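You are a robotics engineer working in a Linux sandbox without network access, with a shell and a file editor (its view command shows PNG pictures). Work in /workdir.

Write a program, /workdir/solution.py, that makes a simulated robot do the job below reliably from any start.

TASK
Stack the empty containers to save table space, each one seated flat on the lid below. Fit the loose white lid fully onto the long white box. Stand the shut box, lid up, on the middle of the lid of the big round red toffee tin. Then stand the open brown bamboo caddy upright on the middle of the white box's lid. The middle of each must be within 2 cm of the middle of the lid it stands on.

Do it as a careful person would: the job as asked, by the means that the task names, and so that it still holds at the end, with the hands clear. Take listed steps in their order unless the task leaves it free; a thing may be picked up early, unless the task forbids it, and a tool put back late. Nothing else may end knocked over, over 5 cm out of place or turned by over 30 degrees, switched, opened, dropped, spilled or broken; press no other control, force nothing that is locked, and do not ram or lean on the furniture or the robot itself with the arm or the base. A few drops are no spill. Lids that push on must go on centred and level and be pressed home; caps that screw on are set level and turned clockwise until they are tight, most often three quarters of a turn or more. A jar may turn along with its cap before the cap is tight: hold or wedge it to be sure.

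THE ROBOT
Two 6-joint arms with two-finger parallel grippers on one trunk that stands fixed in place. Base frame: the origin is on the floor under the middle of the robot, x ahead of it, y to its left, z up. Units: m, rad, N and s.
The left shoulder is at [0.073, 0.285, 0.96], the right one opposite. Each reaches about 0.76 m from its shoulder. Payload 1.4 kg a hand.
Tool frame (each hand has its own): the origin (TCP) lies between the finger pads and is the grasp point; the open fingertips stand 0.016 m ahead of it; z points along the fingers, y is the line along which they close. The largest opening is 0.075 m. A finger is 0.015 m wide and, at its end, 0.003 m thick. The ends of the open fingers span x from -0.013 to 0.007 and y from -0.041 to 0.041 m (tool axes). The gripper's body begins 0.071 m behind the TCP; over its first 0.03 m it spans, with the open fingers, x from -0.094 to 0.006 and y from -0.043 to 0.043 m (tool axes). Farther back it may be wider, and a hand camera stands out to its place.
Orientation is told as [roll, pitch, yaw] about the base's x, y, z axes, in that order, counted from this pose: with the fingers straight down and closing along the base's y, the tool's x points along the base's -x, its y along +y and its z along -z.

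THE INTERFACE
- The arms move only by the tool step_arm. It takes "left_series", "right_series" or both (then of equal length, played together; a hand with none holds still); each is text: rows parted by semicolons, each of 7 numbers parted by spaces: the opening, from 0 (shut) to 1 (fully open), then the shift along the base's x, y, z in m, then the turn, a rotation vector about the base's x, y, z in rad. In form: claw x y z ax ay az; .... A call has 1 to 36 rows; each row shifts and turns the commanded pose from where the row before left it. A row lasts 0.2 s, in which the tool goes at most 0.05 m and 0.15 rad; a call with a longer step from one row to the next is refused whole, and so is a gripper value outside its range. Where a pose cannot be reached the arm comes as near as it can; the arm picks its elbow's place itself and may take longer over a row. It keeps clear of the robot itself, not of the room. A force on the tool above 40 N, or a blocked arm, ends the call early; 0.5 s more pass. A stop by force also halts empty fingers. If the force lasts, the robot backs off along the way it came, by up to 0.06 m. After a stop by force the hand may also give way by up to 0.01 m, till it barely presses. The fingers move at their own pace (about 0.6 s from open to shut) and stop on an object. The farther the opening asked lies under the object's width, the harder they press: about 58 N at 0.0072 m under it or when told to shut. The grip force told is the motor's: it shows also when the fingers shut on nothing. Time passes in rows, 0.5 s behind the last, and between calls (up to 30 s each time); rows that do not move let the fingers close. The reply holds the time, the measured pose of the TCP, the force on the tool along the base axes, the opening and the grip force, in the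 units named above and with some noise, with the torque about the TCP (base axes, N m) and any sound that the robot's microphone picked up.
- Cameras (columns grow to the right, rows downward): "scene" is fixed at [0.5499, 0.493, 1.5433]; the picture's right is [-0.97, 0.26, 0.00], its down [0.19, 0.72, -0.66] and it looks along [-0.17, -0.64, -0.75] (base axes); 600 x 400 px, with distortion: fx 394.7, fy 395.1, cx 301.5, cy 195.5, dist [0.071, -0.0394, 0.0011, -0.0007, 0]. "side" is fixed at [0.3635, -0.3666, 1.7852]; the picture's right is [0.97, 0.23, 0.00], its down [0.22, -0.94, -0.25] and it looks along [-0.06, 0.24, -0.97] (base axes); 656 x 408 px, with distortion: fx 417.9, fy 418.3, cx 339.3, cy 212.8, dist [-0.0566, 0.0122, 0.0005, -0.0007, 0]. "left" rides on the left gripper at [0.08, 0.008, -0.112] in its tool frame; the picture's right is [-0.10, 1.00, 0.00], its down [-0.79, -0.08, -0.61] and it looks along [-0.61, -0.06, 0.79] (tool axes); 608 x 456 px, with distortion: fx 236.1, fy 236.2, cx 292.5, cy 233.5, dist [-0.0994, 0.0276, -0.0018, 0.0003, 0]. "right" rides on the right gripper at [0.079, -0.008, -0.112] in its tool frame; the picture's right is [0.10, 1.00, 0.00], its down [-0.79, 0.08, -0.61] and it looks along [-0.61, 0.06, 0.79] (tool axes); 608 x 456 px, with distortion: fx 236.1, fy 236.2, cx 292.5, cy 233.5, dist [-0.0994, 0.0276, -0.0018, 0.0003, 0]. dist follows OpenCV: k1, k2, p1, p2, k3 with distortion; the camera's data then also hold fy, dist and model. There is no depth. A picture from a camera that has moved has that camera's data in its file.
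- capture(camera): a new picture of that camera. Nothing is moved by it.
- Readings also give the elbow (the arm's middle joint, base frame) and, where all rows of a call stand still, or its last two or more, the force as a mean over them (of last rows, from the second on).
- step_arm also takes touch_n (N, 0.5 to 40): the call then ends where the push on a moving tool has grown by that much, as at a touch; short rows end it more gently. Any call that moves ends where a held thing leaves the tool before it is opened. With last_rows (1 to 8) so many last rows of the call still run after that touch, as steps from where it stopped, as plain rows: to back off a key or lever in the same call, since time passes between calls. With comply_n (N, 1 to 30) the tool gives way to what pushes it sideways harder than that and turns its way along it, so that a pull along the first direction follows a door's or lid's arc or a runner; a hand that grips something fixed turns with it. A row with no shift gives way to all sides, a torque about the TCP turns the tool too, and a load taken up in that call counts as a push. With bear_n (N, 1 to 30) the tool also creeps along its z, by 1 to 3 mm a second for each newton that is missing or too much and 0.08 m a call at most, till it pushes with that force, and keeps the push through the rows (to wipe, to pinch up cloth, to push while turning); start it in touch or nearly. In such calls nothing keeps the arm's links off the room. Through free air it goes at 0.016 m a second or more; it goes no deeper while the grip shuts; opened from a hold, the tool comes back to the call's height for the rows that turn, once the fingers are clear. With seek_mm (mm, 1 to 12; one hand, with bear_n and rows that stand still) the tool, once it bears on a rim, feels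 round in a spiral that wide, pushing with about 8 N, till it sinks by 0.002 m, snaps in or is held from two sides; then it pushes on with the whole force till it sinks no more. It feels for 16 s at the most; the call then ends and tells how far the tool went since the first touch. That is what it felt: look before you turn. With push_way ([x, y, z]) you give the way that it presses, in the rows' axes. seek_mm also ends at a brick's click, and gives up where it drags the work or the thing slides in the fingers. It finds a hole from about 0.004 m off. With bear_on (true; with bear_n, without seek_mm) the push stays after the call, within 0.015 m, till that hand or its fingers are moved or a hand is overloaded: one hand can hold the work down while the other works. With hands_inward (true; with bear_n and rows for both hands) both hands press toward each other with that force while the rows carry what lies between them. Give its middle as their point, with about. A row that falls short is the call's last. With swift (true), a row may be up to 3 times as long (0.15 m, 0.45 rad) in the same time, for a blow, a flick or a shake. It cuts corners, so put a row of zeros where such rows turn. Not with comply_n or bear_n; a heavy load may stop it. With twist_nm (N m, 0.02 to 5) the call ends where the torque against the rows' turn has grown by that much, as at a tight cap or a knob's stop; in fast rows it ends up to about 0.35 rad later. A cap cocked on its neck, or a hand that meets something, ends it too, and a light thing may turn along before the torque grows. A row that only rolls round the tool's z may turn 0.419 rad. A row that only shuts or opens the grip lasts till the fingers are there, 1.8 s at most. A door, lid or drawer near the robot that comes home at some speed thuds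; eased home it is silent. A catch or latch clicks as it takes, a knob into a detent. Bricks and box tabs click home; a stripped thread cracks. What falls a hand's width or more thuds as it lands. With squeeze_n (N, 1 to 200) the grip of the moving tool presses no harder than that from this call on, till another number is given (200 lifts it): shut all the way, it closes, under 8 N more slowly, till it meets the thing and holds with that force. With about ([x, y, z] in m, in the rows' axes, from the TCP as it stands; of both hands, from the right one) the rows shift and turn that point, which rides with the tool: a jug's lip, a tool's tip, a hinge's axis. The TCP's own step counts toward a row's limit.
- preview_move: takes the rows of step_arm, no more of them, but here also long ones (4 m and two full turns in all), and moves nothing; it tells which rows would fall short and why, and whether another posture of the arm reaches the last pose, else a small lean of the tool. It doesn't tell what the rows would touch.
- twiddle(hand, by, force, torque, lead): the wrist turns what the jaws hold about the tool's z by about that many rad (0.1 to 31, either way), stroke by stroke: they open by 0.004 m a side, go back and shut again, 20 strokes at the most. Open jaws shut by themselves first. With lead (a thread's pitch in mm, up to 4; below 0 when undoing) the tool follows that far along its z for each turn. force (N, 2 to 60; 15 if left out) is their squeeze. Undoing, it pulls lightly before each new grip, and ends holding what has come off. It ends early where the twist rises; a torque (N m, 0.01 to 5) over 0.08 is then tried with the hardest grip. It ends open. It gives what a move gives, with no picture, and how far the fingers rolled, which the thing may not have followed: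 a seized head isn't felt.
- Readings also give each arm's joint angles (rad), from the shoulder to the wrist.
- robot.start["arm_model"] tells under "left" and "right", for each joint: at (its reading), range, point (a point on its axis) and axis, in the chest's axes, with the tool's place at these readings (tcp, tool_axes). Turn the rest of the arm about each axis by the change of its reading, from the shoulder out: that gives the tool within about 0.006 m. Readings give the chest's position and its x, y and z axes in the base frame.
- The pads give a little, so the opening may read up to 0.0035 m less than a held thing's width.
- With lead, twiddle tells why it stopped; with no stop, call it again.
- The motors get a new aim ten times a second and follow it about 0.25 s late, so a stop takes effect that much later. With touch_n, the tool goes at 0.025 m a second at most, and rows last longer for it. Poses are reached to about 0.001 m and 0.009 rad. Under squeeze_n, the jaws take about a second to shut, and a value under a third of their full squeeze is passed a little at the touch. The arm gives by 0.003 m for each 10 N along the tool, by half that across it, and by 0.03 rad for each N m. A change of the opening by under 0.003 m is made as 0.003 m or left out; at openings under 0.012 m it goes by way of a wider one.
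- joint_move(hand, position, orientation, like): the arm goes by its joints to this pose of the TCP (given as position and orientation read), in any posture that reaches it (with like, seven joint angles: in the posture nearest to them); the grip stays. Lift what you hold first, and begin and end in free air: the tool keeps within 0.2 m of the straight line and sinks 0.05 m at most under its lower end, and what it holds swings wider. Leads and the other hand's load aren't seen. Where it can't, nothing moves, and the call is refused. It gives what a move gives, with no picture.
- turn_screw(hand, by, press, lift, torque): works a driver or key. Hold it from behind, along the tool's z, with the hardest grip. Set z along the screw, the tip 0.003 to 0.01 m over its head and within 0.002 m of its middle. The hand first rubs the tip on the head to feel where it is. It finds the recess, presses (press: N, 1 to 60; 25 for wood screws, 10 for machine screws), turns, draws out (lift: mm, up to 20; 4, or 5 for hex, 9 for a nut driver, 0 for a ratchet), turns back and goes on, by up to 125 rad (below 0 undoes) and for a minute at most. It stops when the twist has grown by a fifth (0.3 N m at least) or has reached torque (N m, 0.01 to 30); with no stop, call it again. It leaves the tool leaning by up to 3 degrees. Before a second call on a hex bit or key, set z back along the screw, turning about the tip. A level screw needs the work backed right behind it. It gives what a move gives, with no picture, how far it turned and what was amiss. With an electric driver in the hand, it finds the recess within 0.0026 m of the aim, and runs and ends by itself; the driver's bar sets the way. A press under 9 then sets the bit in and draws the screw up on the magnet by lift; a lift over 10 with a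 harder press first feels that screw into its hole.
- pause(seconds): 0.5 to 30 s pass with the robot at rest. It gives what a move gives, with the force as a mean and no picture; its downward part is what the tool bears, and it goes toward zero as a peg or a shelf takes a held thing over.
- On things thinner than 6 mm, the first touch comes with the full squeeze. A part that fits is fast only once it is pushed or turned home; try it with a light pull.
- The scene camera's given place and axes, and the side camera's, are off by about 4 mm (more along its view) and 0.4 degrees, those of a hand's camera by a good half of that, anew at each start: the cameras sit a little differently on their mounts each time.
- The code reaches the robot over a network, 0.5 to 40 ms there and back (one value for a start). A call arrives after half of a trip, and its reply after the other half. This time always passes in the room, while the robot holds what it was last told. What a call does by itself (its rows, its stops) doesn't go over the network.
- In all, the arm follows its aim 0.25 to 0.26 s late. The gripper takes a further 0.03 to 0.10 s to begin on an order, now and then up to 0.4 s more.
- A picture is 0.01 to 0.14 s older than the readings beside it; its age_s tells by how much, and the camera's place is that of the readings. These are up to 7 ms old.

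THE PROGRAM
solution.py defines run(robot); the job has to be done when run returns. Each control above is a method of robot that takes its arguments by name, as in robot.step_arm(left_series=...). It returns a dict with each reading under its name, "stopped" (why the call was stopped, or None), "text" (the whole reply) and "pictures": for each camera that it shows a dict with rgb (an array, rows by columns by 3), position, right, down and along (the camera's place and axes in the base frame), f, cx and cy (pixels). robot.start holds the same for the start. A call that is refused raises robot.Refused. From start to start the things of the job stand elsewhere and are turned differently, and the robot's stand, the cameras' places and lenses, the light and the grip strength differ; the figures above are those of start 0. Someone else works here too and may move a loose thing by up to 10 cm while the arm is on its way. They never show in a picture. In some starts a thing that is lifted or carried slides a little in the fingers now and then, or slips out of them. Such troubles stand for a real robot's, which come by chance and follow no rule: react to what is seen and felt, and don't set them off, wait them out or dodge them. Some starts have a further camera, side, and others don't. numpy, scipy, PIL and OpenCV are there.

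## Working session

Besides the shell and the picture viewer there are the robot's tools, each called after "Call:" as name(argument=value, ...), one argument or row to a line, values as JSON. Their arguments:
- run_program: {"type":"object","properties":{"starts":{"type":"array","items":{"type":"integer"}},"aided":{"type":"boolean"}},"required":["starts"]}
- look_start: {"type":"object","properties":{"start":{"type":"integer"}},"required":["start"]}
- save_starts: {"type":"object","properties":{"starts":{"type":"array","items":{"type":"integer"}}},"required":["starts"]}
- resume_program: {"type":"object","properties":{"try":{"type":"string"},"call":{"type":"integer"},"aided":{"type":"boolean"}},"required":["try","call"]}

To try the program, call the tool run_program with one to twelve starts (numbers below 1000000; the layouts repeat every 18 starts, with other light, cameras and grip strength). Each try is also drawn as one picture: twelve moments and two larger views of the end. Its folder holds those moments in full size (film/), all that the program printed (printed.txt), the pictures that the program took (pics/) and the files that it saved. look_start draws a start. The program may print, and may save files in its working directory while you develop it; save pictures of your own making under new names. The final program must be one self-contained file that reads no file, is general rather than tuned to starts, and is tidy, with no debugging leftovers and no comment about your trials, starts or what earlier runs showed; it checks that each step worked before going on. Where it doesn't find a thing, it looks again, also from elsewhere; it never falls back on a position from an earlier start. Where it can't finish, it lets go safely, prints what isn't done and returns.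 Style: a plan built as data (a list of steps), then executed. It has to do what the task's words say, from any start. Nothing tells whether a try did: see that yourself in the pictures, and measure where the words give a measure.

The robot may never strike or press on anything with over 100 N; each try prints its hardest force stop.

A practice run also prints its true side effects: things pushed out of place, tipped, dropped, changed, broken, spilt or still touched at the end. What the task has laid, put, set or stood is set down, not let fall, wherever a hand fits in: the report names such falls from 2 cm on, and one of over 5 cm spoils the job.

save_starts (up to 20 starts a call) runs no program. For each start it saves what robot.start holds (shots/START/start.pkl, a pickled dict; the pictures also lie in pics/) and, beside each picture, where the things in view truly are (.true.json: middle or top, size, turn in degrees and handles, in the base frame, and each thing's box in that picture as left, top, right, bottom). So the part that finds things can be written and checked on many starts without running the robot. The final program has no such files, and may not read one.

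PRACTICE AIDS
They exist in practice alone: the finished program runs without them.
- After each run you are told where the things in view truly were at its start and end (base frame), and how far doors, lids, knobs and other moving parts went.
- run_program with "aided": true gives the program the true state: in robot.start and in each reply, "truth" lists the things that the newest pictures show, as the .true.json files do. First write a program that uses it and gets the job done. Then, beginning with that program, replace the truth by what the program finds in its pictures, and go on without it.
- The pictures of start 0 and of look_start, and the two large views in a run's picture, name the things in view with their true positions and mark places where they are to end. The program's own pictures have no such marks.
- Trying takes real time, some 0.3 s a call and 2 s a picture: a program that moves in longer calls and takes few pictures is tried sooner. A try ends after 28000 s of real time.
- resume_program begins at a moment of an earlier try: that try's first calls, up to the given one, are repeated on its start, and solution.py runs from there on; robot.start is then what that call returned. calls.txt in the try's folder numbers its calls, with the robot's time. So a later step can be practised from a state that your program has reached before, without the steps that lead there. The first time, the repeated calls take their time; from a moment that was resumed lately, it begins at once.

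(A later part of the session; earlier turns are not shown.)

```bash
cd /workdir && cat src/task.py
```

```text
Handling = namedtuple("Handling", "grips opening clearance squeeze gaps")
HANDLING = {
    LID: Handling([pose([0, 0, 0.0175], tool_axes(0))], OPENING, 0.025, 20, (0.058, 0.070)),
    SHUT: Handling([pose([0, 0, 0.028], tool_axes(0, lean)) for lean in range(10, 51, 5)], OPENING, 0.054, 20, (0.056, 0.070)),
    CADDY: Handling([pose([0.004, y, 0.124], tool_axes(0, lean)) for lean in range(15, 71, 5) for y in (0.0435, -0.0435)],
                    0.04, 0.041, 25, (0.001, 0.016)),
}
FINGERTIPS = Handling([pose([0, 0, 0.076], tool_axes(0, lean)) for lean in (0, 10, 20)], 0.0, 0.012, None, None)
RAKE = Handling([pose([0, 0, 0.085], tool_axes(90, lean)) for lean in (25, 35, 45)], 0.06, 0.012, None, None)
APPROACH = ((0.11, 0.03), (0.035, 0.008), (0.0, 0.0015))
HEADROOM = 0.035
HELD = [0.006, 0.002, 0.006, 0.05, 0.15, 0.05]
NEARLY_KNOWN = [0.005, 0.005, 0.002, 0.012, 0.012, 0.015]
ASIDE = (0.24, 0.42, 1.10, -15, 10)
LOOKOUTS = ((0.30, 0.30, 1.02, -45, 15), ASIDE, (0.33, 0.18, 1.10, -10, 0), (0.42, 0.42, 1.05, -60, 0))
HAND_HULL = np.array([(x, side * y, z) for side in (1, 0.5, -0.5, -1) for x, y, z in (
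    (0, 0.041, 0.016), (-0.03, 0.058, -0.03), (0.007, 0.058, -0.03), (-0.094, 0.07, -0.071), (0.007, 0.07, -0.071),
    (0.1, 0.03, -0.09), (0.1, 0.03, -0.14))])
TABLE_MIDDLE, TABLE_EDGE = pose([0.45, 0, TABLE]), 0.24
LEVELS = TABLE + np.cumsum([0, TIN.height, SHUT.height])
HOOKING = ((7, 14, 5, 6, -7), (7, 14, 5, 6, 8), (7, 14, -2, 6, 8), (4.5, 14, -3.5, 6, 8), (2, 14, -5.5, 6, 8),
           (0, 14, -6, 5, 8), (0, 14, -6, -2, 8), (0, 9, -6, -3.5, 7))
LEVELLING = ((0, 4.5, -6, -5, 6), (0, 0, -6, -5.5, 6.5))


class Hand(Arm):
    """An arm with its camera and with what it holds."""

    def __init__(self, robot, name):
        super().__init__(robot, name)
        self.mount, self.mount_support = None, -1
        self.load = self.hold = self.taken_from = self.cruise = None

    def look(self):
        """Takes a picture; the open fingers in it tell how the camera sits on the hand."""
        reply = self.robot.capture(camera=self.name)
        self.listen(reply)
        view = View(reply["pictures"][self.name], RIDING)
        if self.gap > 0.07 or self.mount is None:
            tool, [(_, hits)] = fit(view, [(finger_edges(self.gap), "dark")], self.pose, [0.002] * 3 + [0.004] * 3, 0.005)
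            if hits > self.mount_support:
                self.mount, self.mount_support = inv(tool) @ view.frame, hits
        view.frame = self.pose @ self.mount
        hide_gripper(view, self.pose, self.gap)
        return view

    def park(self, lookout=LOOKOUTS[0]):
        x, y, z, yaw, lean = lookout
        self.travel(pose([x, y * SIDE[self.name], z], tool_axes(yaw * SIDE[self.name], lean)))

    def travel(self, goal):
        if np.abs(goal - self.pose).max() > 0.03:
            self.swing(goal)

    @property
    def carried(self):
        return self.pose @ self.hold

    def check_grip(self):
        narrowest, widest = HANDLING[self.load].gaps
        if not narrowest < self.gap < widest:
            raise Setback("the %s is not in the fingers" % self.load.name)

    def look_past_load(self):
        """Measures anew how the load lies in the fingers, and gives the view of what is round it."""
        self.check_grip()
        view = self.look()
        grade, T = match(view, self.load, self.carried, HELD, pivot=inv(self.hold)[:3, 3])
        if grade:
            self.hold = inv(self.pose) @ T
        view.hide(apply(self.carried, self.load.corners), 5)
        return view

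    def bring(self, T, pace=0.004, tolerance=0.006):
        """Brings the load to a pose, leaning it a little toward the arm if that is what it takes to get there."""
        across = facing(self.name, T)[:3, 1]
        for lean in np.radians([0, 3, 6, 9]):
            goal = pose(T[:3, 3], rotmat(-lean * across) @ T[:3, :3]) @ inv(self.hold)
            if reach_margin(self.name, goal) > 0.03:
                return self.reach(goal, pace, tolerance)
        raise Setback("the %s cannot be brought that far" % self.load.name)

    def release(self):
        """Opens a little and lifts before it opens fully, so that no finger drags the thing along."""
        handling, self.load = HANDLING[self.load], None
        self.glide(self.pose)
        self.grip(min(self.gap + 0.012, OPENING))
        self.glide(raised(self.pose, 0.008))
        self.grip(handling.opening)
        self.reach(raised(self.pose, handling.clearance - 0.003))
        self.withdraw(backed(self.pose, 0.05))

    @property
    def laden(self):
        return self.load is not None and self.gap > 0.001

    def rise(self):
        self.withdraw(raised(self.pose, max(0, self.cruise - self.carried[2, 3])))

    def carry_back(self):
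        """Takes the load back at the height at which it came."""
        spot = self.taken_from
        if apart(self.carried, spot) > 0.02:
            self.rise()
            self.withdraw(raised(spot, self.cruise - spot[2, 3]) @ inv(self.hold))
        self.bring(raised(spot, 0.012), 0.008)

    def clear_away(self):
        if self.pose[2, 3] < TABLE + 0.2:
            self.withdraw(raised(self.pose, TABLE + 0.22 - self.pose[2, 3]))
        self.park()


def persist(action):
    """Tries a move up to three times and puts up with its failing."""
    for _ in range(3):
        with suppress(Setback):
            return action()


def comfort(name, poses):
    """How far the worst of the poses lies within an arm's reach, a little less for a wrist that is bent sideways."""
    margin = min(reach_margin(name, T) for T in poses)
    return min(margin, 0.1 + 0.5 * margin, 0.3) - 0.03 * abs(inverse_kinematics(name, poses[0])[0][4])


def hooked(box, side, pitch, roll, end, flank, depth):
    """The lid tilted (degrees) toward a corner of the box, which it overlaps at the end and flank and in depth (mm)."""
    R = turn("x", -roll * side) @ turn("y", -pitch)
    corner = np.array([-65 - end, (31 + flank) * side, 52 - depth]) / 1000
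    return box @ pose(corner - R @ [-0.0655, 0.0315 * side, 0], R)


def station(name, spot, grip, clearance, distance):
    """The pose from which a hand looks at a thing that it is to take."""
    T = backed(above(spot, clearance) @ grip, distance)
    return within_reach(name, T) if distance else T


def triangulate(views, kind, guess):
    """Gives a thing's pose as seen from the middle of the tin's lid. A view tells little along its line of sight."""
    found = [(grade, inv(lid) @ T, (T[:3, 3] - view.eye) @ lid[:3, :3]) for view, lid in views
             for grade, T in [locate(view, kind, lid @ guess, 0.08 if kind.long else 0.15, FIXED)] if grade]
    if not found:
        return None
    first = best(found)[1]
    terms = [(grade * (np.eye(3) - 0.9 * np.outer(ray, ray) / (ray @ ray)), T[:3, 3]) for grade, T, ray in found if apart(T, first) < 0.025]
    return pose(np.linalg.solve(sum(W for W, _ in terms), sum(W @ p for W, p in terms)), first[:3, :3])


class Job:
    def __init__(self, robot):
        self.robot = robot
        self.hands = {name: Hand(robot, name) for name in SIDE}
        self.fixed = [name for name in robot.start["pictures"] if name not in SIDE]
        self.places, self.stacked, self.tried = {}, {}, Counter()
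        self.too_far = 0.475

    def other(self, hand):
        return next(h for h in self.hands.values() if h is not hand)

    def place(self, kind):
        if kind not in self.places:
            raise Setback("the %s is not to be found" % kind.name)
        return self.places[kind]

    def sight(self, view, kind, guess):
        grade, T = locate(view, kind, guess)
        if not grade:
            raise Setback("the %s is not where it was" % kind.name)
        self.places[kind] = kind.turned_like(T, guess)
        return self.places[kind]

    def look_round(self, hands):
        return [View(self.robot.capture(camera=name)["pictures"][name]) for name in self.fixed] + [hand.look() for hand in hands]

    def survey(self):
        """Finds all things afresh, from one lookout after the other till none is missing."""
        views = []
        for lookout in LOOKOUTS:
            for hand in self.hands.values():
                hand.park(lookout)
                hand.grip(OPENING)
            views += self.look_round(self.hands.values())
            self.recognise(views)
            if {TIN, CADDY} <= set(self.places) and (SHUT in self.places or {BOX, LID} <= set(self.places)):
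                break
        for hand in self.hands.values():
            hand.park()

    def recognise(self, views):
        def find(kind):
            found = [(grade * (1 if view.spread == FIXED else 0.55), T, view) for view in views
                     for grade, T in [locate(view, kind, TABLE_MIDDLE, 0.6)]
                     if grade > kind.share + 0.1 and T[0, 3] > TABLE_EDGE and self.gap_to_others(kind, T[None, :3, 3]) > 0.015]
            if found:
                self.places[kind] = best((grade + (sum(apart(T, U) < 0.05 for _, U, _ in found) > 1), T) for grade, T, _ in found)[1]
            return [(view, apply(T, kind.corners)) for _, T, view in found]

        self.places, views = {}, deepcopy(views)
        in_front = find(TIN) + find(CADDY)
        if self.lid_is_home() and TIN in self.places:
            self.inspect(views)
        for view, corners in in_front:
            view.hide(corners)
        if SHUT in self.places or self.lid_is_home() and find(SHUT):
            return
        if not find(BOX):
            find(SHUT)
        elif find(LID):
            for hand in self.hands.values():
                hand.heard = ""

    def round_tin(self, views):
        """Pairs the views that show the tin with the middle of its lid as each of them has it."""
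        tin = pose(self.place(TIN)[:3, 3])
        found = [(view, TIN.turned_like(T, tin)) for view in views for grade, T in [locate(view, TIN, tin)] if grade]
        if not found:
            raise Setback("the tin is not where it was")
        self.places[TIN] = found[0][1]
        return [(view, above(T, TIN.height)) for view, T in found]

    def inspect(self, views):
        """Measures what stands on the tin. Under the caddy the box hardly shows, so it then keeps its last measure."""
        views, box = self.round_tin(views), self.stacked.get(SHUT)
        caddy = None if box is None or CADDY in self.places else triangulate(views, CADDY, above(box, SHUT.height))
        if caddy is None:
            box = triangulate(views, SHUT, np.eye(4) if box is None else box)
        self.stacked = {kind: T for kind, T in ((SHUT, box), (CADDY, caddy)) if T is not None}
        self.places.update({kind: views[0][1] @ T for kind, T in self.stacked.items()})

    def gap_to_others(self, kind, points):
        return min((other.distance(apply(inv(T), points)).min() for other, T in self.places.items() if other is not kind), default=1)

    def crowding(self, kind, tool):
        """How deep the hand at a pose comes into the room round the other things."""
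        return max(0, 0.015 - self.gap_to_others(kind, apply(tool, HAND_HULL)))

    def plan(self, kind, handling, courses):
        """Chooses the hand, the grip, the way round to take a thing and the course to go with it."""
        spots = [spun(upright(self.place(kind)), yaw) for yaw in range(0, 360, 180 if kind.long else 15)]
        options = []
        for (name, hand), grip in product(self.hands.items(), handling.grips):
            takings = [comfort(name, [spot @ grip, raised(spot @ grip, handling.clearance)]) - 10 * self.crowding(kind, spot @ grip)
                       for spot in spots]
            goings = [comfort(name, [T @ grip for T in course]) for course in courses]
            for (spot, taking), (course, going) in product(zip(spots, takings), zip(courses, goings)):
                effort = 0.35 * np.arccos(-grip[2, 2]) - 0.02 * spot[:3, 0] @ course[0][:3, 0] + 0.03 * self.tried[name, id(grip)]
                options.append((min(taking, going) + 0.2 * max(taking, going) - effort, hand, grip, spot, course))
        _, hand, grip, spot, course = best(options)
        if min(reach_margin(hand.name, T @ grip) for T in (spot, *course)) < 0:
            raise Setback("the %s is out of reach" % kind.name)
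        self.tried[hand.name, id(grip)] += 1
        return hand, grip, spot, course

    def approach(self, kind, handling, courses):
        """Brings a hand to a thing in ever smaller moves with a look after each; begins anew if the thing was moved."""
        for _ in range(4):
            hand, grip, spot, course = self.plan(kind, handling, courses)
            self.other(hand).park(ASIDE)
            hand.grip(handling.opening)
            hand.swing(station(hand.name, spot, grip, handling.clearance, APPROACH[0][0]))
            if self.close_in(hand, kind, grip, spot, handling.clearance):
                return hand, course
            hand.withdraw(raised(hand.pose, max(0, TABLE + 0.2 - hand.pose[2, 3])))
        raise Setback("the %s does not stay in its place" % kind.name)

    def close_in(self, hand, kind, grip, spot, clearance):
        for stage, (distance, tolerance) in enumerate(APPROACH):
            for attempt in range(4):
                if stage or attempt:
                    hand.glide(station(hand.name, spot, grip, clearance, distance), 0.012 if distance else 0.004)
                before, spot = spot, self.sight(hand.look(), kind, spot)
                if apart(before, spot) > (0.045, 0.02, 0.01)[stage]:
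                    return False
                if apart(hand.pose, station(hand.name, spot, grip, clearance, distance)) < tolerance:
                    break
        goal = raised(above(spot, clearance) @ grip, -clearance)
        for height in np.arange(0.005, clearance - 0.01, 0.02)[::-1]:
            hand.glide(raised(goal, height))
        hand.reach(goal, 0.003, 0.002)
        return True

    def take(self, kind, courses):
        """Picks a thing up and lifts it; gives the hand and the first pose of its course, in that arm's reckoning of height and plumb."""
        handling = HANDLING[kind]
        hand, course = self.approach(kind, handling, courses)
        hand.load, hand.taken_from = kind, self.places.pop(kind)
        self.stacked.pop(kind, None)
        hand.hold = inv(hand.pose) @ hand.taken_from
        outset = raised(course[0], min(hand.taken_from[2, 3] - LEVELS, key=abs)) @ inv(upright(hand.taken_from)) @ hand.taken_from
        hand.cruise = outset[2, 3]
        hand.grip(0, squeeze_n=handling.squeeze)
        hand.check_grip()
        hand.reach(raised(hand.pose, 0.02))
        hand.look_past_load()
        hand.rise()
        hand.check_grip()
        return hand, outset

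    def overreach(self):
        """Gives the box, open or shut, and how far it can usefully be drawn in across its width."""
        kind = BOX if BOX in self.places else SHUT
        if kind not in self.places or kind in self.stacked:
            return kind, 0
        box = self.places[kind]
        inward = min(((arm_base(name) - box[:3, 3]) @ box[:3, :2] for name in SIDE), key=norm)
        if norm(inward) < self.too_far or abs(inward[1]) < abs(inward[0]):
            return kind, 0
        for length in np.arange(0, norm(inward) - self.too_far + 0.04, 0.005):
            if self.gap_to_others(kind, apply(box, kind.coarse.points + [0, length * np.sign(inward[1]), 0])) < 0.025:
                break
        return kind, length

    def draw_box_in(self):
        """Reaches over the box with slanted fingers and draws it in by its far edge."""
        kind, length = self.overreach()
        box = upright(self.place(kind))
        hand, _ = self.approach(kind, RAKE, [[T @ pose([0, 0.055, z]) for z in (0, -0.032)] for T in (box, spun(box, 180))])
        outward = upright(self.places[kind])[:3, 1]
        outward *= np.sign(outward @ hand.pose[:3, 2])
        for move in (0.055 * outward, -0.032 * UP, -(length + 0.014) * outward, 0.012 * outward, 0.04 * UP):
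            hand.reach(shifted(hand.pose, move))
        hand.withdraw(backed(raised(hand.pose, 0.03), 0.08))
        self.sight(hand.look(), kind, shifted(self.places[kind], -length * outward))

    def fit_lid(self):
        box = upright(self.place(BOX))
        hand, outset = self.take(LID, [[raised(T, 0.095), raised(T, 0.036)] for T in (box, spun(box, 180))])
        box, bias = raised(outset, -0.095), 0
        for _ in range(3):
            side = np.sign((arm_base(hand.name) - box[:3, 3]) @ box[:3, 1])
            hand.bring(box @ pose([0, 0.095 * side, 0.095]), 0.012)
            before, box = box, self.sight(hand.look_past_load(), BOX, box)
            depth = self.hook_lid(hand, box, side, bias) if apart(before, box) < 0.025 else None
            if depth is not None:
                if depth > 0.0075:
                    break
                bias = np.clip(depth, -0.004, 0.004)
            if hand.hold[2, 3] > 0.026:
                raise Setback("the lid is sliding out of the fingers")
            hand.reach(raised(hand.pose, box[2, 3] + 0.095 - hand.carried[2, 3]), 0.008)
        else:
            self.too_far = np.clip(apart(box, pose(arm_base(hand.name))) - 0.02, 0.37, self.too_far)
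            raise Setback("the lid does not go onto the box, which may need more room")
        lid = hand.carried
        hand.release()
        del self.places[BOX]
        self.sight(hand.look(), SHUT, above(lid, -0.036))

    def hook_lid(self, hand, box, side, bias):
        """Hooks the tilted lid over a corner of the box, draws it in, levels it and lets it down; gives how deep it went.

        A lid that came to rest on the rim before has told by what bias the pictures put the rim too high."""
        for _ in range(2):
            hand.bring(hooked(box, side, 7, 14, -16, 5, -12), 0.01)
            before, view = box, hand.look_past_load()
            grade, box = best(match(view, BOX, box @ pose([x, 0, 0]), NEARLY_KNOWN, least=0) for x in (0, -0.007, 0.007, -0.014, 0.014))
            if not grade:
                return None
            if apart(before, box) < 0.005:
                break
        for stage in HOOKING:
            hand.bring(hooked(raised(box, -bias), side, *stage), tolerance=0.0025)
        for stage in LEVELLING:
            hand.glide(hooked(raised(box, -bias), side, *stage) @ inv(hand.hold), touching=True)
        hand.lower(0.024)
        hand.look_past_load()
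        return BOX.height - (inv(box) @ hand.carried)[2, 3]

    def press_lid(self):
        box = upright(self.place(SHUT))
        hand, _ = self.approach(SHUT, FINGERTIPS, [[box]])
        start = hand.pose
        hand.lower(0.018)
        depth = 0
        try:
            while not self.lid_is_home() and hand.force[2] < 30 and depth < 0.08:
                hand.shift(-0.005)
                depth += 0.005
        finally:
            hand.shift(depth, 0.01)
        hand.withdraw(raised(start, 0.05))

    def watch(self, watcher):
        """Gives views of the stack from the fixed cameras and from a free hand, which stands off on its own side."""
        post = facing(watcher.name, pose(np.r_[self.place(TIN)[:2, 3], TABLE]))
        watcher.travel(post @ pose([-0.22, 0, 0.34], tool_axes(0, 34)))
        return self.look_round([watcher])

    def seat_on_tin(self, hand, hover):
        """Aims a little short, since the arm gives way outward as it sets the box down."""
        tin = self.sight(hand.look_past_load(), TIN, above(hover, -HEADROOM - TIN.height))
        return facing(hand.name, tin) @ pose([-0.005, 0, TIN.height])

    def seat_on_box(self, hand, hover):
        hand.look_past_load()
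        seat = above(self.stacked[SHUT], SHUT.height)
        guess = pose(seat[:3, 3] + HEADROOM * UP, hand.carried[:3, :3] @ hover[:3, :3].T)
        caddy = triangulate(self.round_tin(self.watch(self.other(hand))), CADDY, guess)
        if caddy is None:
            raise Setback("the caddy is not to be seen over the box")
        return pose((hand.carried + seat - caddy)[:3, 3], hover[:3, :3])

    def stack(self, kind, base, find_seat):
        """Stands a thing on the middle of a lid, steered by pictures that show both."""
        seat = upright(above(self.place(base), base.height))
        hand, hover = self.take(kind, [[raised(T, HEADROOM), T] for T in (facing(name, seat) for name in SIDE)])
        for _ in range(6):
            hand.bring(hover, 0.012 if apart(hover, hand.carried) > 0.03 else 0.004, 0.003)
            seat = facing(hand.name, find_seat(hand, hover))
            hover = above(seat, HEADROOM)
            if apart(hover, hand.carried) < 0.005:
                break
        else:
            raise Setback("the %s does not come over the %s" % (kind.name, base.name))
        hand.bring(above(seat, 0.011), tolerance=0.003)
        if not hand.lower(0.035):
            raise Setback("the %s finds no rest" % kind.name)
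        hand.release()
        if kind is CADDY:
            hand.park()
        else:
            self.stacked[kind] = pose([0, 0, 0], upright(seat)[:3, :3])
        self.inspect(self.watch(self.other(hand) if kind is CADDY else hand))
        if kind not in self.stacked:
            raise Setback("the %s is not to be seen on the %s" % (kind.name, base.name))

    def let_go(self):
        """Parks the empty hands; a thing that is still held is first set down where it was taken from."""
        for hand in sorted(self.hands.values(), key=lambda hand: hand.laden):
            if hand.load:
                persist(lambda: hand.play([np.zeros(6)] * 5))
                if hand.laden:
                    persist(hand.carry_back)
                if hand.laden:
                    persist(lambda: hand.lower(0.3))
                with suppress(Setback):
                    hand.release()
            persist(hand.clear_away)

    def box_is_near(self):
        return self.overreach()[1] < 0.015

    def lid_is_on(self):
        return SHUT in self.places

    def lid_is_home(self):
        return any("snap" in hand.heard for hand in self.hands.values())

    def box_is_centred(self):
        return SHUT in self.stacked and apart(self.stacked[SHUT], np.eye(4)) < 0.012

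    def caddy_is_centred(self):
        return CADDY in self.stacked and apart(self.stacked[CADDY], self.stacked[SHUT]) < 0.014


Step = namedtuple("Step", "name act check")
PLAN = [
    Step("draw the box within reach", Job.draw_box_in, Job.box_is_near),
    Step("fit the lid onto the box", Job.fit_lid, Job.lid_is_on),
    Step("press the lid home", Job.press_lid, Job.lid_is_home),
    Step("stand the box on the tin", lambda job: job.stack(SHUT, TIN, job.seat_on_tin), Job.box_is_centred),
    Step("stand the caddy on the box", lambda job: job.stack(CADDY, SHUT, job.seat_on_box), Job.caddy_is_centred),
]


def run(robot):
    job, tries = Job(robot), Counter()
    persist(job.survey)
    while (undone := [step for step in PLAN if not step.check(job)]) and tries[undone[0]] < 5:
        step = undone[0]
        tries[step] += 1
        try:
            step.act(job)
        except Setback as trouble:
            print("%s: %s" % (step.name, trouble))
            job.let_go()
            persist(job.survey)
    job.let_go()
    print("not done: " + "; ".join(step.name for step in undone) if undone else "done")
```

```bash
cd /workdir && cat src/motion.py src/vision.py src/things.py
```

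```text
"""Shuts the long white box, stands it on the toffee tin and stands the bamboo caddy on top."""
from collections import Counter, namedtuple
from contextlib import suppress
from copy import deepcopy
from itertools import islice, product

import cv2
import numpy as np
from numpy.linalg import inv, norm
from scipy.ndimage import correlate1d, map_coordinates
from scipy.spatial.transform import Rotation

TABLE = 0.75
UP = np.array([0.0, 0.0, 1.0])
FINGERS_DOWN = np.diag([-1.0, 1.0, -1.0])
SIDE = {"left": 1.0, "right": -1.0}
OPENING = 0.075
UPPER_ARM, FOREARM, FOREARM_BEND, WRIST, HAND, HAND_OFFSET = 0.264, 0.2522, 0.2402, 0.074, 0.1663, 0.044
JOINT_PLAY = np.array([0.0032, 0.0118, 0.0062, 0.0042, 0.004, 0.004])


def best(options):
    return max(options, key=lambda option: option[0])


def turn(axis, degrees):
    return Rotation.from_euler(axis, degrees, degrees=True).as_matrix()


def rotvec(R):
    return Rotation.from_matrix(R).as_rotvec()


def rotmat(w):
    return Rotation.from_rotvec(w).as_matrix()


def pose(p, R=np.eye(3)):
    T = np.eye(4)
    T[:3, :3], T[:3, 3] = R, p
    return T


def shifted(T, d):
    return pose(T[:3, 3] + d, T[:3, :3])


def raised(T, dz):
    return shifted(T, dz * UP)


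def spun(T, degrees):
    return T @ pose([0, 0, 0], turn("z", degrees))


def upright(T):
    return pose(T[:3, 3], turn("z", bearing(T[:3, 0])))


def above(T, height):
    return T @ pose([0, 0, height])


def backed(tool, distance):
    return tool @ pose([0, 0, -distance])


def apart(A, B):
    return norm(A[:2, 3] - B[:2, 3])


def bearing(direction):
    return np.degrees(np.arctan2(direction[1], direction[0]))


def apply(T, points):
    return np.asarray(points) @ T[:3, :3].T + T[:3, 3]


def tool_axes(yaw, lean=0.0):
    return turn("z", yaw) @ turn("y", -lean) @ FINGERS_DOWN


def between(A, B, n):
    w = rotvec(B[:3, :3] @ A[:3, :3].T)
    return [pose(A[:3, 3] + t * (B[:3, 3] - A[:3, 3]), rotmat(t * w) @ A[:3, :3]) for t in n]


def arm_base(hand):
    return np.array([0.06, 0.3 * SIDE[hand], 0.96])


def inverse_kinematics(hand, T):
    R = T[:3, :3]
    wrist = T[:3, 3] - HAND * R[:, 2] - HAND_OFFSET * R[:, 0] - arm_base(hand)
    swing = np.arctan2(wrist[1], wrist[0])
    out, across = np.array([np.cos(swing), np.sin(swing), 0.0]), np.array([-np.sin(swing), np.cos(swing), 0.0])
    pitch = np.arctan2(-R[2, 2], R[:, 2] @ out)
    r, h = wrist @ out - 0.02 - WRIST * np.cos(pitch), wrist[2] + WRIST * np.sin(pitch)
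    span = np.hypot(r, h)
    d = np.clip(span, 0.05, UPPER_ARM + FOREARM - 1e-6)
    shoulder = np.arctan2(r, h) - np.arccos((UPPER_ARM ** 2 + d * d - FOREARM ** 2) / (2 * UPPER_ARM * d))
    elbow = np.arccos((d * d - UPPER_ARM ** 2 - FOREARM ** 2) / (2 * UPPER_ARM * FOREARM)) + FOREARM_BEND
    unrolled = -np.sin(pitch) * out - np.cos(pitch) * UP
    roll = np.arctan2(R[:, 0] @ np.cross(R[:, 2], unrolled), R[:, 0] @ unrolled)
    sideways = np.arcsin(np.clip(R[:, 2] @ across, -1, 1))
    return np.array([swing, shoulder, elbow, pitch + np.pi / 2 - shoulder - elbow, sideways, roll]), span


def forward_kinematics(hand, q):
    swing, shoulder, elbow, flex, sideways, roll = q
    pitch, fore = shoulder + elbow + flex - np.pi / 2, shoulder + elbow - FOREARM_BEND
    r = 0.02 + UPPER_ARM * np.sin(shoulder) + FOREARM * np.sin(fore) + WRIST * np.cos(pitch)
    h = UPPER_ARM * np.cos(shoulder) + FOREARM * np.cos(fore) - WRIST * np.sin(pitch)
    R = (Rotation.from_euler("ZY", [swing, pitch]) * Rotation.from_euler("ZX", [sideways, roll])).as_matrix() @ turn("y", 90)
    wrist = arm_base(hand) + [r * np.cos(swing), r * np.sin(swing), h]
    return pose(wrist + HAND * R[:, 2] + HAND_OFFSET * R[:, 0], R)


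def reach_margin(hand, T):
    q, span = inverse_kinematics(hand, T)
    return min(10 * (UPPER_ARM + FOREARM - span), 10 * (span - 0.22), 1.536 - abs(q[3]), 1.536 - abs(q[4]), 2.059 - abs(q[5]))


def within_reach(hand, T):
    """Draws a pose in toward the arm's base as far as it takes to lie well within reach."""
    inward = (arm_base(hand) - T[:3, 3]) * [1, 1, 0]
    return max((shifted(T, d * inward / norm(inward)) for d in np.arange(0, 0.1, 0.005)), key=lambda P: min(reach_margin(hand, P), 0.3))


def facing(hand, T):
    """Spins a pose till its x points away from the arm's base."""
    return spun(T, bearing((T[:3, 3] - arm_base(hand)) @ T[:3, :3]))


class Setback(Exception):
    """A step cannot go on as it was begun."""


class Arm:
    """Moves one arm. Its joints stay behind their aim by some play, so the aim is set ahead by that much."""

    def __init__(self, robot, name):
        self.robot, self.name = robot, name
        self.lead, self.strain = np.zeros(6), np.zeros(6)
        self.claw, self.heard = 1.0, ""
        self.read(robot.start)

    def read(self, reply):
        R = Rotation.from_euler("xyz", reply[self.name + "_orientation"]).as_matrix() @ FINGERS_DOWN
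        self.pose = pose(reply[self.name + "_position"], R)
        self.gap = reply[self.name + "_finger_gap"]
        self.force = np.array(reply[self.name + "_ft_force"])
        self.listen(reply)

    def listen(self, reply):
        self.heard += " ".join(line for line in reply["text"].split("\n") if line.startswith("heard"))

    def play(self, steps, **options):
        for i in range(0, len(steps), 36):
            rows = "; ".join(" ".join("%.5f" % v for v in (self.claw, *s)) for s in steps[i:i + 36])
            try:
                reply = self.robot.step_arm(**{self.name + "_series": rows}, **options)
            except self.robot.Refused as refusal:
                raise Setback(refusal) from refusal
            self.read(reply)
            if reply["stopped"]:
                self.lead, self.strain = np.zeros(6), np.zeros(6)
                raise Setback(reply["stopped"])

    def follow(self, joints, touching=False):
        """Goes along joint positions. What a touch holds back is kept as strain, which the next move takes out."""
        previous = inverse_kinematics(self.name, self.pose)[0]
        aim, steps = forward_kinematics(self.name, previous + self.lead + self.strain), []
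        for q in joints:
            self.lead = np.clip(self.lead + 8 * (q - previous), -JOINT_PLAY, JOINT_PLAY)
            new = forward_kinematics(self.name, q + self.lead)
            step = np.r_[new[:3, 3] - aim[:3, 3], rotvec(new[:3, :3] @ aim[:3, :3].T)]
            parts = int(max(norm(step[:3]) / 0.048, norm(step[3:]) / 0.145)) + 1
            steps += [step / parts] * parts
            previous, aim = q, new
        self.play(steps)
        behind = self.lead + previous - inverse_kinematics(self.name, self.pose)[0]
        self.lead = np.clip(behind, -JOINT_PLAY, JOINT_PLAY)
        self.strain = (behind - self.lead) * touching

    def timing(self, goal, pace):
        d, w = goal[:3, 3] - self.pose[:3, 3], rotvec(goal[:3, :3] @ self.pose[:3, :3].T)
        n = int(max(norm(d), 0.2 * norm(w)) / pace) + 1
        t = np.arange(1, n + 1) / n
        return t - 0.6 * np.sin(2 * np.pi * t) / (2 * np.pi) if pace > 0.006 else t

    def glide(self, goal, pace=0.004, touching=False):
        self.follow([inverse_kinematics(self.name, T)[0] for T in between(self.pose, goal, self.timing(goal, pace))], touching)

    def swing(self, goal, pace=0.025):
        a, b = (inverse_kinematics(self.name, T)[0] for T in (self.pose, goal))
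        self.follow([a + t * (b - a) for t in self.timing(goal, pace)])

    def reach(self, goal, pace=0.004, tolerance=0.006):
        for _ in range(4):
            self.glide(goal, pace)
            miss = goal[:3, 3] - self.pose[:3, 3]
            pressing = miss[2] < 0 and self.force[2] > 10
            if norm(miss) < tolerance:
                return
            if pressing:
                break
        if pressing or norm(miss) > 3 * tolerance:
            raise Setback("the %s hand is held up" % self.name)

    def withdraw(self, goal):
        self.reach(within_reach(self.name, goal), 0.01)

    def lower(self, most):
        """Goes straight down in short steps, and tells whether something held the hand up. A jerk is no touch."""
        goal = self.pose
        for _ in range(round(most / 0.003)):
            height, goal = self.pose[2, 3], raised(goal, -0.003)
            self.glide(goal, 0.002, touching=True)
            sunk, short = height - self.pose[2, 3], self.pose[2, 3] - goal[2, 3]
            if not -0.002 < sunk < 0.0075:
                goal, self.strain = raised(goal, short), np.zeros(6)
            elif sunk < 0.0015 and short > 0.0035:
                return True
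        return False

    def shift(self, dz, pace=0.003):
        n = int(abs(dz) / pace) + 1
        self.play([[0, 0, dz / n, 0, 0, 0]] * n)

    def grip(self, gap, **options):
        if gap / OPENING != self.claw:
            self.claw = gap / OPENING
            self.play([np.zeros(6)] * 3, **options)


class Edges:
    """Points along a thing's edges, with each edge's direction and the normals of the two faces that meet in it."""

    def __init__(self, segments, spacing=0.005):
        rows = []
        for a, b, first, second in segments:
            a, b = np.array(a, float), np.array(b, float)
            length = norm(b - a)
            n = max(1, round(length / spacing))
            rows += [(a + (b - a) * (i + 0.5) / n, (b - a) / length, first, second) for i in range(n)]
        self.points, self.directions, self.first, self.second = np.array(rows, float).transpose(1, 0, 2)
        self.outward = self.first + self.second
        self.outward /= norm(self.outward, axis=1, keepdims=True)

    def outline(self, eye):
        rays = eye - self.points
        return np.sum(rays * self.first, -1) * np.sum(rays * self.second, -1) < 0


def rectangle(length, width):
    return np.array([[1, 1, 0], [-1, 1, 0], [-1, -1, 0], [1, -1, 0]]) * [length / 2, width / 2, 0]


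def circle(radius, n=40):
    angles = np.arange(n) * 2 * np.pi / n
    return radius * np.column_stack([np.cos(angles), np.sin(angles), np.zeros(n)])


def prism(corners, low, high, ends=(-1, 1)):
    following = np.roll(corners, -1, axis=0)
    normals = np.cross(following - corners, UP)
    normals /= norm(normals, axis=1, keepdims=True)
    segments = []
    for a, b, normal, before in zip(corners, following, normals, np.roll(normals, 1, axis=0)):
        segments.append((a + low * UP, a + high * UP, before, normal))
        segments += [(a + z * UP, b + z * UP, normal, end * UP) for end, z in ((-1, low), (1, high)) if end in ends]
    return segments


def stroke(points, facing):
    """A line on a face that looks along facing; it is always part of the outline, and its inside lies on its left."""
    points, facing = np.array(points), np.array(facing)
    normals = np.cross(np.diff(points, axis=0), facing)
    return [(a, b, facing + 0.01 * n, -facing + 0.01 * n) for a, b, n in zip(points, points[1:], normals)]


def loop(corners, height):
    return stroke(np.vstack([corners, corners[:1]]) + height * UP, UP)


def ramp(value, zero, one):
    return np.clip((value - zero) / (one - zero), 0, 1)


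def disc(radius):
    return cv2.getStructuringElement(cv2.MORPH_ELLIPSE, (2 * int(radius) + 1,) * 2)


FIXED = [0.012, 0.012, 0.003, 0.007, 0.007, 0.1]
RIDING = [0.012, 0.012, 0.012, 0.05, 0.05, 0.1]
TABLE_POINTS = np.array([(x, y, TABLE) for x in np.arange(0.3, 0.8, 0.01) for y in np.arange(-0.5, 0.6, 0.01)])
STEP = np.array([0.06, 0.14, 0.25, 0.33, 0.22, 0, -0.22, -0.33, -0.25, -0.14, -0.06])
RIDGE = np.array([-0.15, -0.2, -0.15, 0.0, 0.3, 0.4, 0.3, 0.0, -0.15, -0.2, -0.15])


class View:
    """A picture as maps of the colours that matter, taken relative to the table's colour."""

    def __init__(self, picture, spread=FIXED):
        self.spread = spread
        self.frame = pose(picture["position"], rotmat(rotvec(np.column_stack([picture[k] for k in ("right", "down", "along")]))))
        self.focal = np.array([picture["f"], picture.get("fy", picture["f"])])
        self.centre = np.array([picture["cx"], picture["cy"]])
        self.lens = picture.get("dist", np.zeros(5))
        rgb = cv2.GaussianBlur(picture["rgb"].astype(np.float32), (0, 0), 0.8) + 3
        burnt = ramp(rgb.max(2), 248, 256)
        self.clear = np.pad(np.ones(np.subtract(burnt.shape, 6), np.uint8), 3)
        rgb /= self.table_colour(rgb)
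        light = rgb.mean(2)
        ruddy, golden = np.log(rgb[..., 0] / rgb[..., 1]), np.log(rgb[..., 1] / rgb[..., 2])
        warm = ruddy + golden
        red = ramp(ruddy - golden, 0.15, 0.4) * ramp(ruddy, 0.2, 0.4)
        brown = ramp(golden, 0.04, 0.15) * ramp(ruddy, 0.12, 0.25) * ramp(light, 0.5, 0.3) * (1 - red)
        self.maps = {
            "card": ramp(warm, 0.01, 0.09) * ramp(warm, 0.3, 0.2) * ramp(light, 0.15, 0.25) * (1 - burnt),
            "red": cv2.morphologyEx(red, cv2.MORPH_OPEN, disc(0.002 * self.focal[0] / max(self.eye[2] - TABLE - 0.08, 0.12))),
            "brown": cv2.morphologyEx(brown, cv2.MORPH_CLOSE, disc(5)),
            "ink": ramp(ruddy, 0.0, 0.4) * 3 * ramp(light, 0.2, 0.3),
            "print": ramp(ruddy, 0.2, 0.3) * ramp(light, 0.12, 0.2),
            "dark": ramp(light, 0.9, 0.15),
        }

    def table_colour(self, rgb):
        pixels = self.project(TABLE_POINTS)
        columns, rows = np.int32(pixels[self.sees(pixels)].T.round())
        colours = cv2.blur(rgb, (3, 3))[rows, columns] if len(rows) > 100 else rgb[::8, ::8].reshape(-1, 3)
        colours = colours[np.argsort(colours.max(1))[:max(100, np.sum(colours.max(1) < 248))]]
        colours = colours[colours.mean(1) > 0.6 * np.percentile(colours.mean(1), 95)]
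        tint = np.log(colours[:, 0] / colours[:, 2])
        return np.median(colours[tint < np.percentile(tint, 25) + 0.035], axis=0)

    @property
    def eye(self):
        return self.frame[:3, 3]

    def project(self, points):
        p = (points - self.eye) @ self.frame[:3, :3]
        flat = p[..., :2] / np.maximum(p[..., 2:], 1e-3)
        flat *= np.minimum(1, 2.2 / (norm(flat, axis=-1, keepdims=True) + 1e-9))
        x, y = flat[..., 0], flat[..., 1]
        k1, k2, p1, p2, k3 = self.lens
        r2 = x * x + y * y
        scale = 1 + r2 * (k1 + r2 * (k2 + r2 * k3))
        bent = np.stack([x * scale + 2 * p1 * x * y + p2 * (r2 + 2 * x * x), y * scale + p1 * (r2 + 2 * y * y) + 2 * p2 * x * y], -1)
        return bent * self.focal + self.centre

    def sample(self, image, pixels):
        return map_coordinates(image, [pixels[..., 1], pixels[..., 0]], order=1, output=np.float32)

    def sees(self, pixels):
        return self.sample(self.clear, pixels) > 0.99

    def mean(self, colour, points):
        """How much of a colour there is at those of the points that are in view."""
        pixels = self.project(points)
        seen = self.sees(pixels)
        return np.mean(self.sample(self.maps[colour], pixels[seen])) if seen.any() else np.nan

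    def hide(self, points, margin=3):
        hull = cv2.convexHull(np.int32(self.project(points).round()))
        cv2.fillConvexPoly(self.clear, hull, 0)
        cv2.polylines(self.clear, [hull], True, 0, 2 * margin)

    def trace(self, edges, colour, T, reach):
        """Looks across each outline point for the edge in the picture; gives points, normals, pixels and strengths."""
        chosen = edges.outline(apply(inv(T), self.eye))
        points = edges.points[chosen]
        at, ahead, out = (self.project(apply(T, points + 1e-4 * d)) for d in (0, edges.directions[chosen], edges.outward[chosen]))
        along = (ahead - at) / (norm(ahead - at, axis=1, keepdims=True) + 1e-12)
        normals = along[:, ::-1] * [1, -1]
        normals *= np.sign(np.sum(normals * (out - at), axis=1, keepdims=True))
        seen = self.sees(at)
        points, at, along, normals = points[seen], at[seen], along[seen], normals[seen]
        offsets = np.arange(-reach - 3, reach + 3.1, 0.5)
        line = at[:, None] + offsets[:, None] * normals[:, None]
        profile = np.mean([self.sample(self.maps[colour], line + s * along[:, None]) for s in (-1.5, 0, 1.5)], axis=0)
        kernel = RIDGE if colour == "ink" else STEP
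        response = (correlate1d(profile, kernel, axis=1) * self.sees(line))[:, 5:-5]
        offsets = offsets[5:-5]
        top = 1 + np.argmax((response * (1 - 0.4 * (offsets / reach) ** 2))[:, 1:-1], axis=1)
        before, peak, after = (response[np.arange(len(top)), top + i] for i in (-1, 0, 1))
        found = offsets[top] + np.clip(0.25 * (after - before) / np.maximum(2 * peak - before - after, 1e-6), -0.5, 0.5)
        return points, normals, at + found[:, None] * normals, ramp(peak, 0.12, 0.35)


def fit(view, marks, guess, spread, slack, pivot=(0, 0, 0)):
    """Shifts a thing's pose and turns it about a pivot, within the given spread, till its marks lie on the picture's edges.

    Gives the pose and, for each mark, how many of its points are in view and how many of them lie on an edge."""
    def nudged(c):
        return guess @ pose(c[:3] + pivot, rotmat(c[3:])) @ inv(pose(pivot))

    def misfit(c):
        return np.sum((view.project(apply(nudged(c), points)) - pixels) * normals, axis=1)

    change, spread = np.zeros(6), np.asarray(spread, float)
    pixel = norm(apply(guess, marks[0][0].points.mean(0)) - view.eye) / view.focal[0]
    for reach in np.maximum(2, np.geomspace(slack, 0.001, 6) // pixel):
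        traces = [view.trace(edges, colour, nudged(change), reach) for edges, colour in marks]
        points, normals, pixels, strength = (np.concatenate(part) for part in zip(*traces))
        for scale in (0.5, 0.3, 0.25):
            error = misfit(change)
            slope = np.column_stack([(misfit(change + 1e-5 * e) - error) / 1e-5 for e in np.eye(6)])
            weight = strength / (1 + (error / (scale * reach + 0.2)) ** 2) ** 2 / (0.6 * reach) ** 2
            change -= np.linalg.solve(slope.T * weight @ slope + np.diag(spread ** -2), slope.T @ (weight * error) + change / spread ** 2)
    hits = np.split(strength * (np.abs(misfit(change)) < 0.7 * reach), np.cumsum([len(t[0]) for t in traces])[:-1])
    return nudged(change), [(len(h), float(h.sum())) for h in hits]


FINGER_BACK = np.array([[0.0061, 0.0217, -0.0448], [0.0061, 0.0075, -0.0104], [0.0061, 0.0031, 0.0152], [0.0061, 0.0006, 0.0152]])
FINGER_FACE = np.array([[0.0061, 0.0006, 0.0152], [-0.007, 0.0006, 0.0152], [-0.0396, 0.0006, -0.0308]])
FINGER_ROOT = np.array([[0.007, 0.026, -0.06], [-0.055, 0.0, -0.06], [-0.055, 0.026, -0.06], [0.007, 0.0, -0.06]])
PALM = np.array([[x, y, z] for x in (0.008, -0.09) for y in (-0.06, 0.06) for z in (-0.061, -0.13)])


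def finger(points, gap, side):
    return (points + [0, gap / 2, 0]) * [1, side, 1]


def finger_edges(gap):
    lines = [(finger(line, gap, side)[::side], np.multiply(facing, [1, side, 1]))
             for side in (1, -1) for line, facing in ((FINGER_BACK, [1, 0, 0]), (FINGER_FACE, [0, -1, 0]))]
    return Edges([segment for line in lines for segment in stroke(*line)], 0.003)


def hide_gripper(view, tool, gap):
    view.hide(apply(tool, PALM))
    for side in (1, -1):
        view.hide(apply(tool, finger(np.vstack([FINGER_BACK, FINGER_FACE, FINGER_ROOT]), gap, side)), 2)


class Kind:
    """What a thing looks like, in a frame whose origin is the middle of its underside."""

    def __init__(self, name, colour, shell, probes, details=(), hollow=0, long=False, slack=0.012, share=0.5):
        self.name, self.colour, self.probes, self.hollow = name, colour, probes, hollow
        self.slack, self.share = slack, share
        self.marks = [(Edges(shell), colour), *details]
        self.coarse = Edges(shell, 0.015)
        self.corners = np.array([end for segment in shell for end in segment[:2]])
        self.height = max(edges.points[:, 2].max() for edges, _ in self.marks)
        middle = self.height / 2 * UP
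        self.core = np.vstack([middle + s * (self.coarse.points - middle) for s in (0.35, 0.7)])
        self.long = long
        self.yaws = range(0, 180, 6) if long else [0]

    def distance(self, points):
        """Roughly how far points, given in the thing's frame, lie outside it."""
        length, width, _ = self.corners.max(0)
        beside = np.max(np.abs(points[:, :2]) - [length, width], axis=1) if self.long else norm(points[:, :2], axis=1) - width
        return np.maximum(beside, points[:, 2] - self.height)

    def turned_like(self, T, other):
        """Of the poses in which the thing looks the same, the one that is turned most like another."""
        angle = bearing(other[:3, 0] @ T[:3, :3])
        return spun(T, 180 * round(angle / 180) if self.long else angle)


def label(height):
    return [(Edges(loop(rectangle(0.0465, 0.0278), height), 0.004), "ink")]


LID_PLAN, BOX_PLAN = rectangle(0.134, 0.066), rectangle(0.130, 0.062)
LID = Kind("lid", "card", prism(LID_PLAN, 0, 0.018), circle(0.028, 10) + 0.016 * UP, label(0.018), hollow=-1, long=True)
BOX = Kind("box", "card", prism(BOX_PLAN, 0, 0.052), circle(0.022, 10) + 0.045 * UP,
           [(Edges(loop(rectangle(0.127, 0.059), 0.052)), "dark")], hollow=1, long=True)
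SHUT = Kind("shut box", "card", prism(BOX_PLAN, 0, 0.036, [-1]) + prism(LID_PLAN, 0.036, 0.054, [1]),
            circle(0.028, 10) + 0.052 * UP, label(0.054), long=True)
TIN = Kind("tin", "red", prism(circle(0.095, 60), 0.062, 0.076), circle(0.085, 16) + 0.079 * UP,
           [(Edges(loop(circle(0.075)[::-1], 0.079), 0.012), "red")], slack=0.025, share=0.3)
CADDY = Kind("caddy", "brown", prism(circle(0.045, 32), 0, 0.136), np.vstack([circle(0.035, 6) + z * UP for z in (0.03, 0.1)]),
             slack=0.025, share=0.4)


def contrast(view, kind, places, R):
    """For each place, how much more of the thing's colour lies just inside its outline than just outside."""
    edges = kind.coarse
    i, j = np.nonzero(edges.outline(((view.eye - places) @ R)[:, None]))
    points, out = places[i] + edges.points[j] @ R.T, 0.005 * edges.outward[j] @ R.T
    inner, outer = view.project(points - out), view.project(points + out)
    gain = (view.sample(view.maps[kind.colour], inner) - view.sample(view.maps[kind.colour], outer)) * view.sees(outer)
    return np.bincount(i, gain, len(places)) / (np.bincount(i, minlength=len(places)) + 1)


def search(view, kind, near, radius):
    """Gives the likeliest poses of a thing that stands in the plane of a given pose and round it, best first."""
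    steps = np.arange(-radius, radius + 0.001, 0.006)
    places = apply(near, [(x, y, 0) for x in steps for y in steps if np.hypot(x, y) <= radius])
    turns = [near[:3, :3] @ turn("z", yaw) for yaw in kind.yaws]
    pixels = view.project(places[:, None] + kind.probes)
    seen = view.sees(pixels)
    cover = (view.sample(view.maps[kind.colour], pixels) * seen).sum(1) / (seen.sum(1) + 1)
    places = places[np.argsort(-cover)[:min(np.sum(cover > 0.35), 12000 // len(kind.yaws) + 400)]]
    if len(places) == 0:
        return
    scores = np.array([contrast(view, kind, places, R) for R in turns])
    while scores.max() > 0.1:
        k, i = np.unravel_index(np.argmax(scores), scores.shape)
        yield pose(places[i], turns[k])
        scores[:, norm(places - places[i], axis=1) < 0.03] = 0


def match(view, kind, guess, spread, least=0.2, pivot=(0, 0, 0)):
    """Fits a thing near a guess; gives a grade from 0 (it is not there) to 1, and the pose.

    Shade tells a hollow thing from a closed one, except from close by, where the hand casts its own.
    Glare can wipe out a lid's outline, but leaves its label."""
    T, support = fit(view, kind.marks, guess, spread, kind.slack, pivot)
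    eye = apply(inv(T), view.eye)
    whole, in_view, hits = np.sum([(edges.outline(eye).sum(), *counts)
                                   for (edges, colour), counts in zip(kind.marks, support) if colour != "ink"], axis=0)
    shade = view.mean("dark", apply(T, kind.probes)) - 0.3 if norm(eye) > 0.25 else 0
    stained = kind.colour == "card" and view.mean("print", apply(T, kind.core)) > 0.1
    labelled = any(colour == "ink" and found > 0.8 * len(edges.points) for (edges, colour), (_, found) in zip(kind.marks, support))
    outlined = hits >= max(kind.share * in_view, least * whole, 5)
    if not (outlined or labelled) or kind.hollow * shade < 0 or stained:
        return 0.0, T
    return max(2 * hits / (in_view + whole), 0.65 * labelled), T


def locate(view, kind, guess, radius=0.13, spread=None):
    """Gives the best grade and pose of a thing that stands within a radius of a guess."""
    guesses = [guess, *islice(search(view, kind, guess, radius), 3)]
    return best(match(view, kind, T, spread or view.spread) for T in guesses)
```

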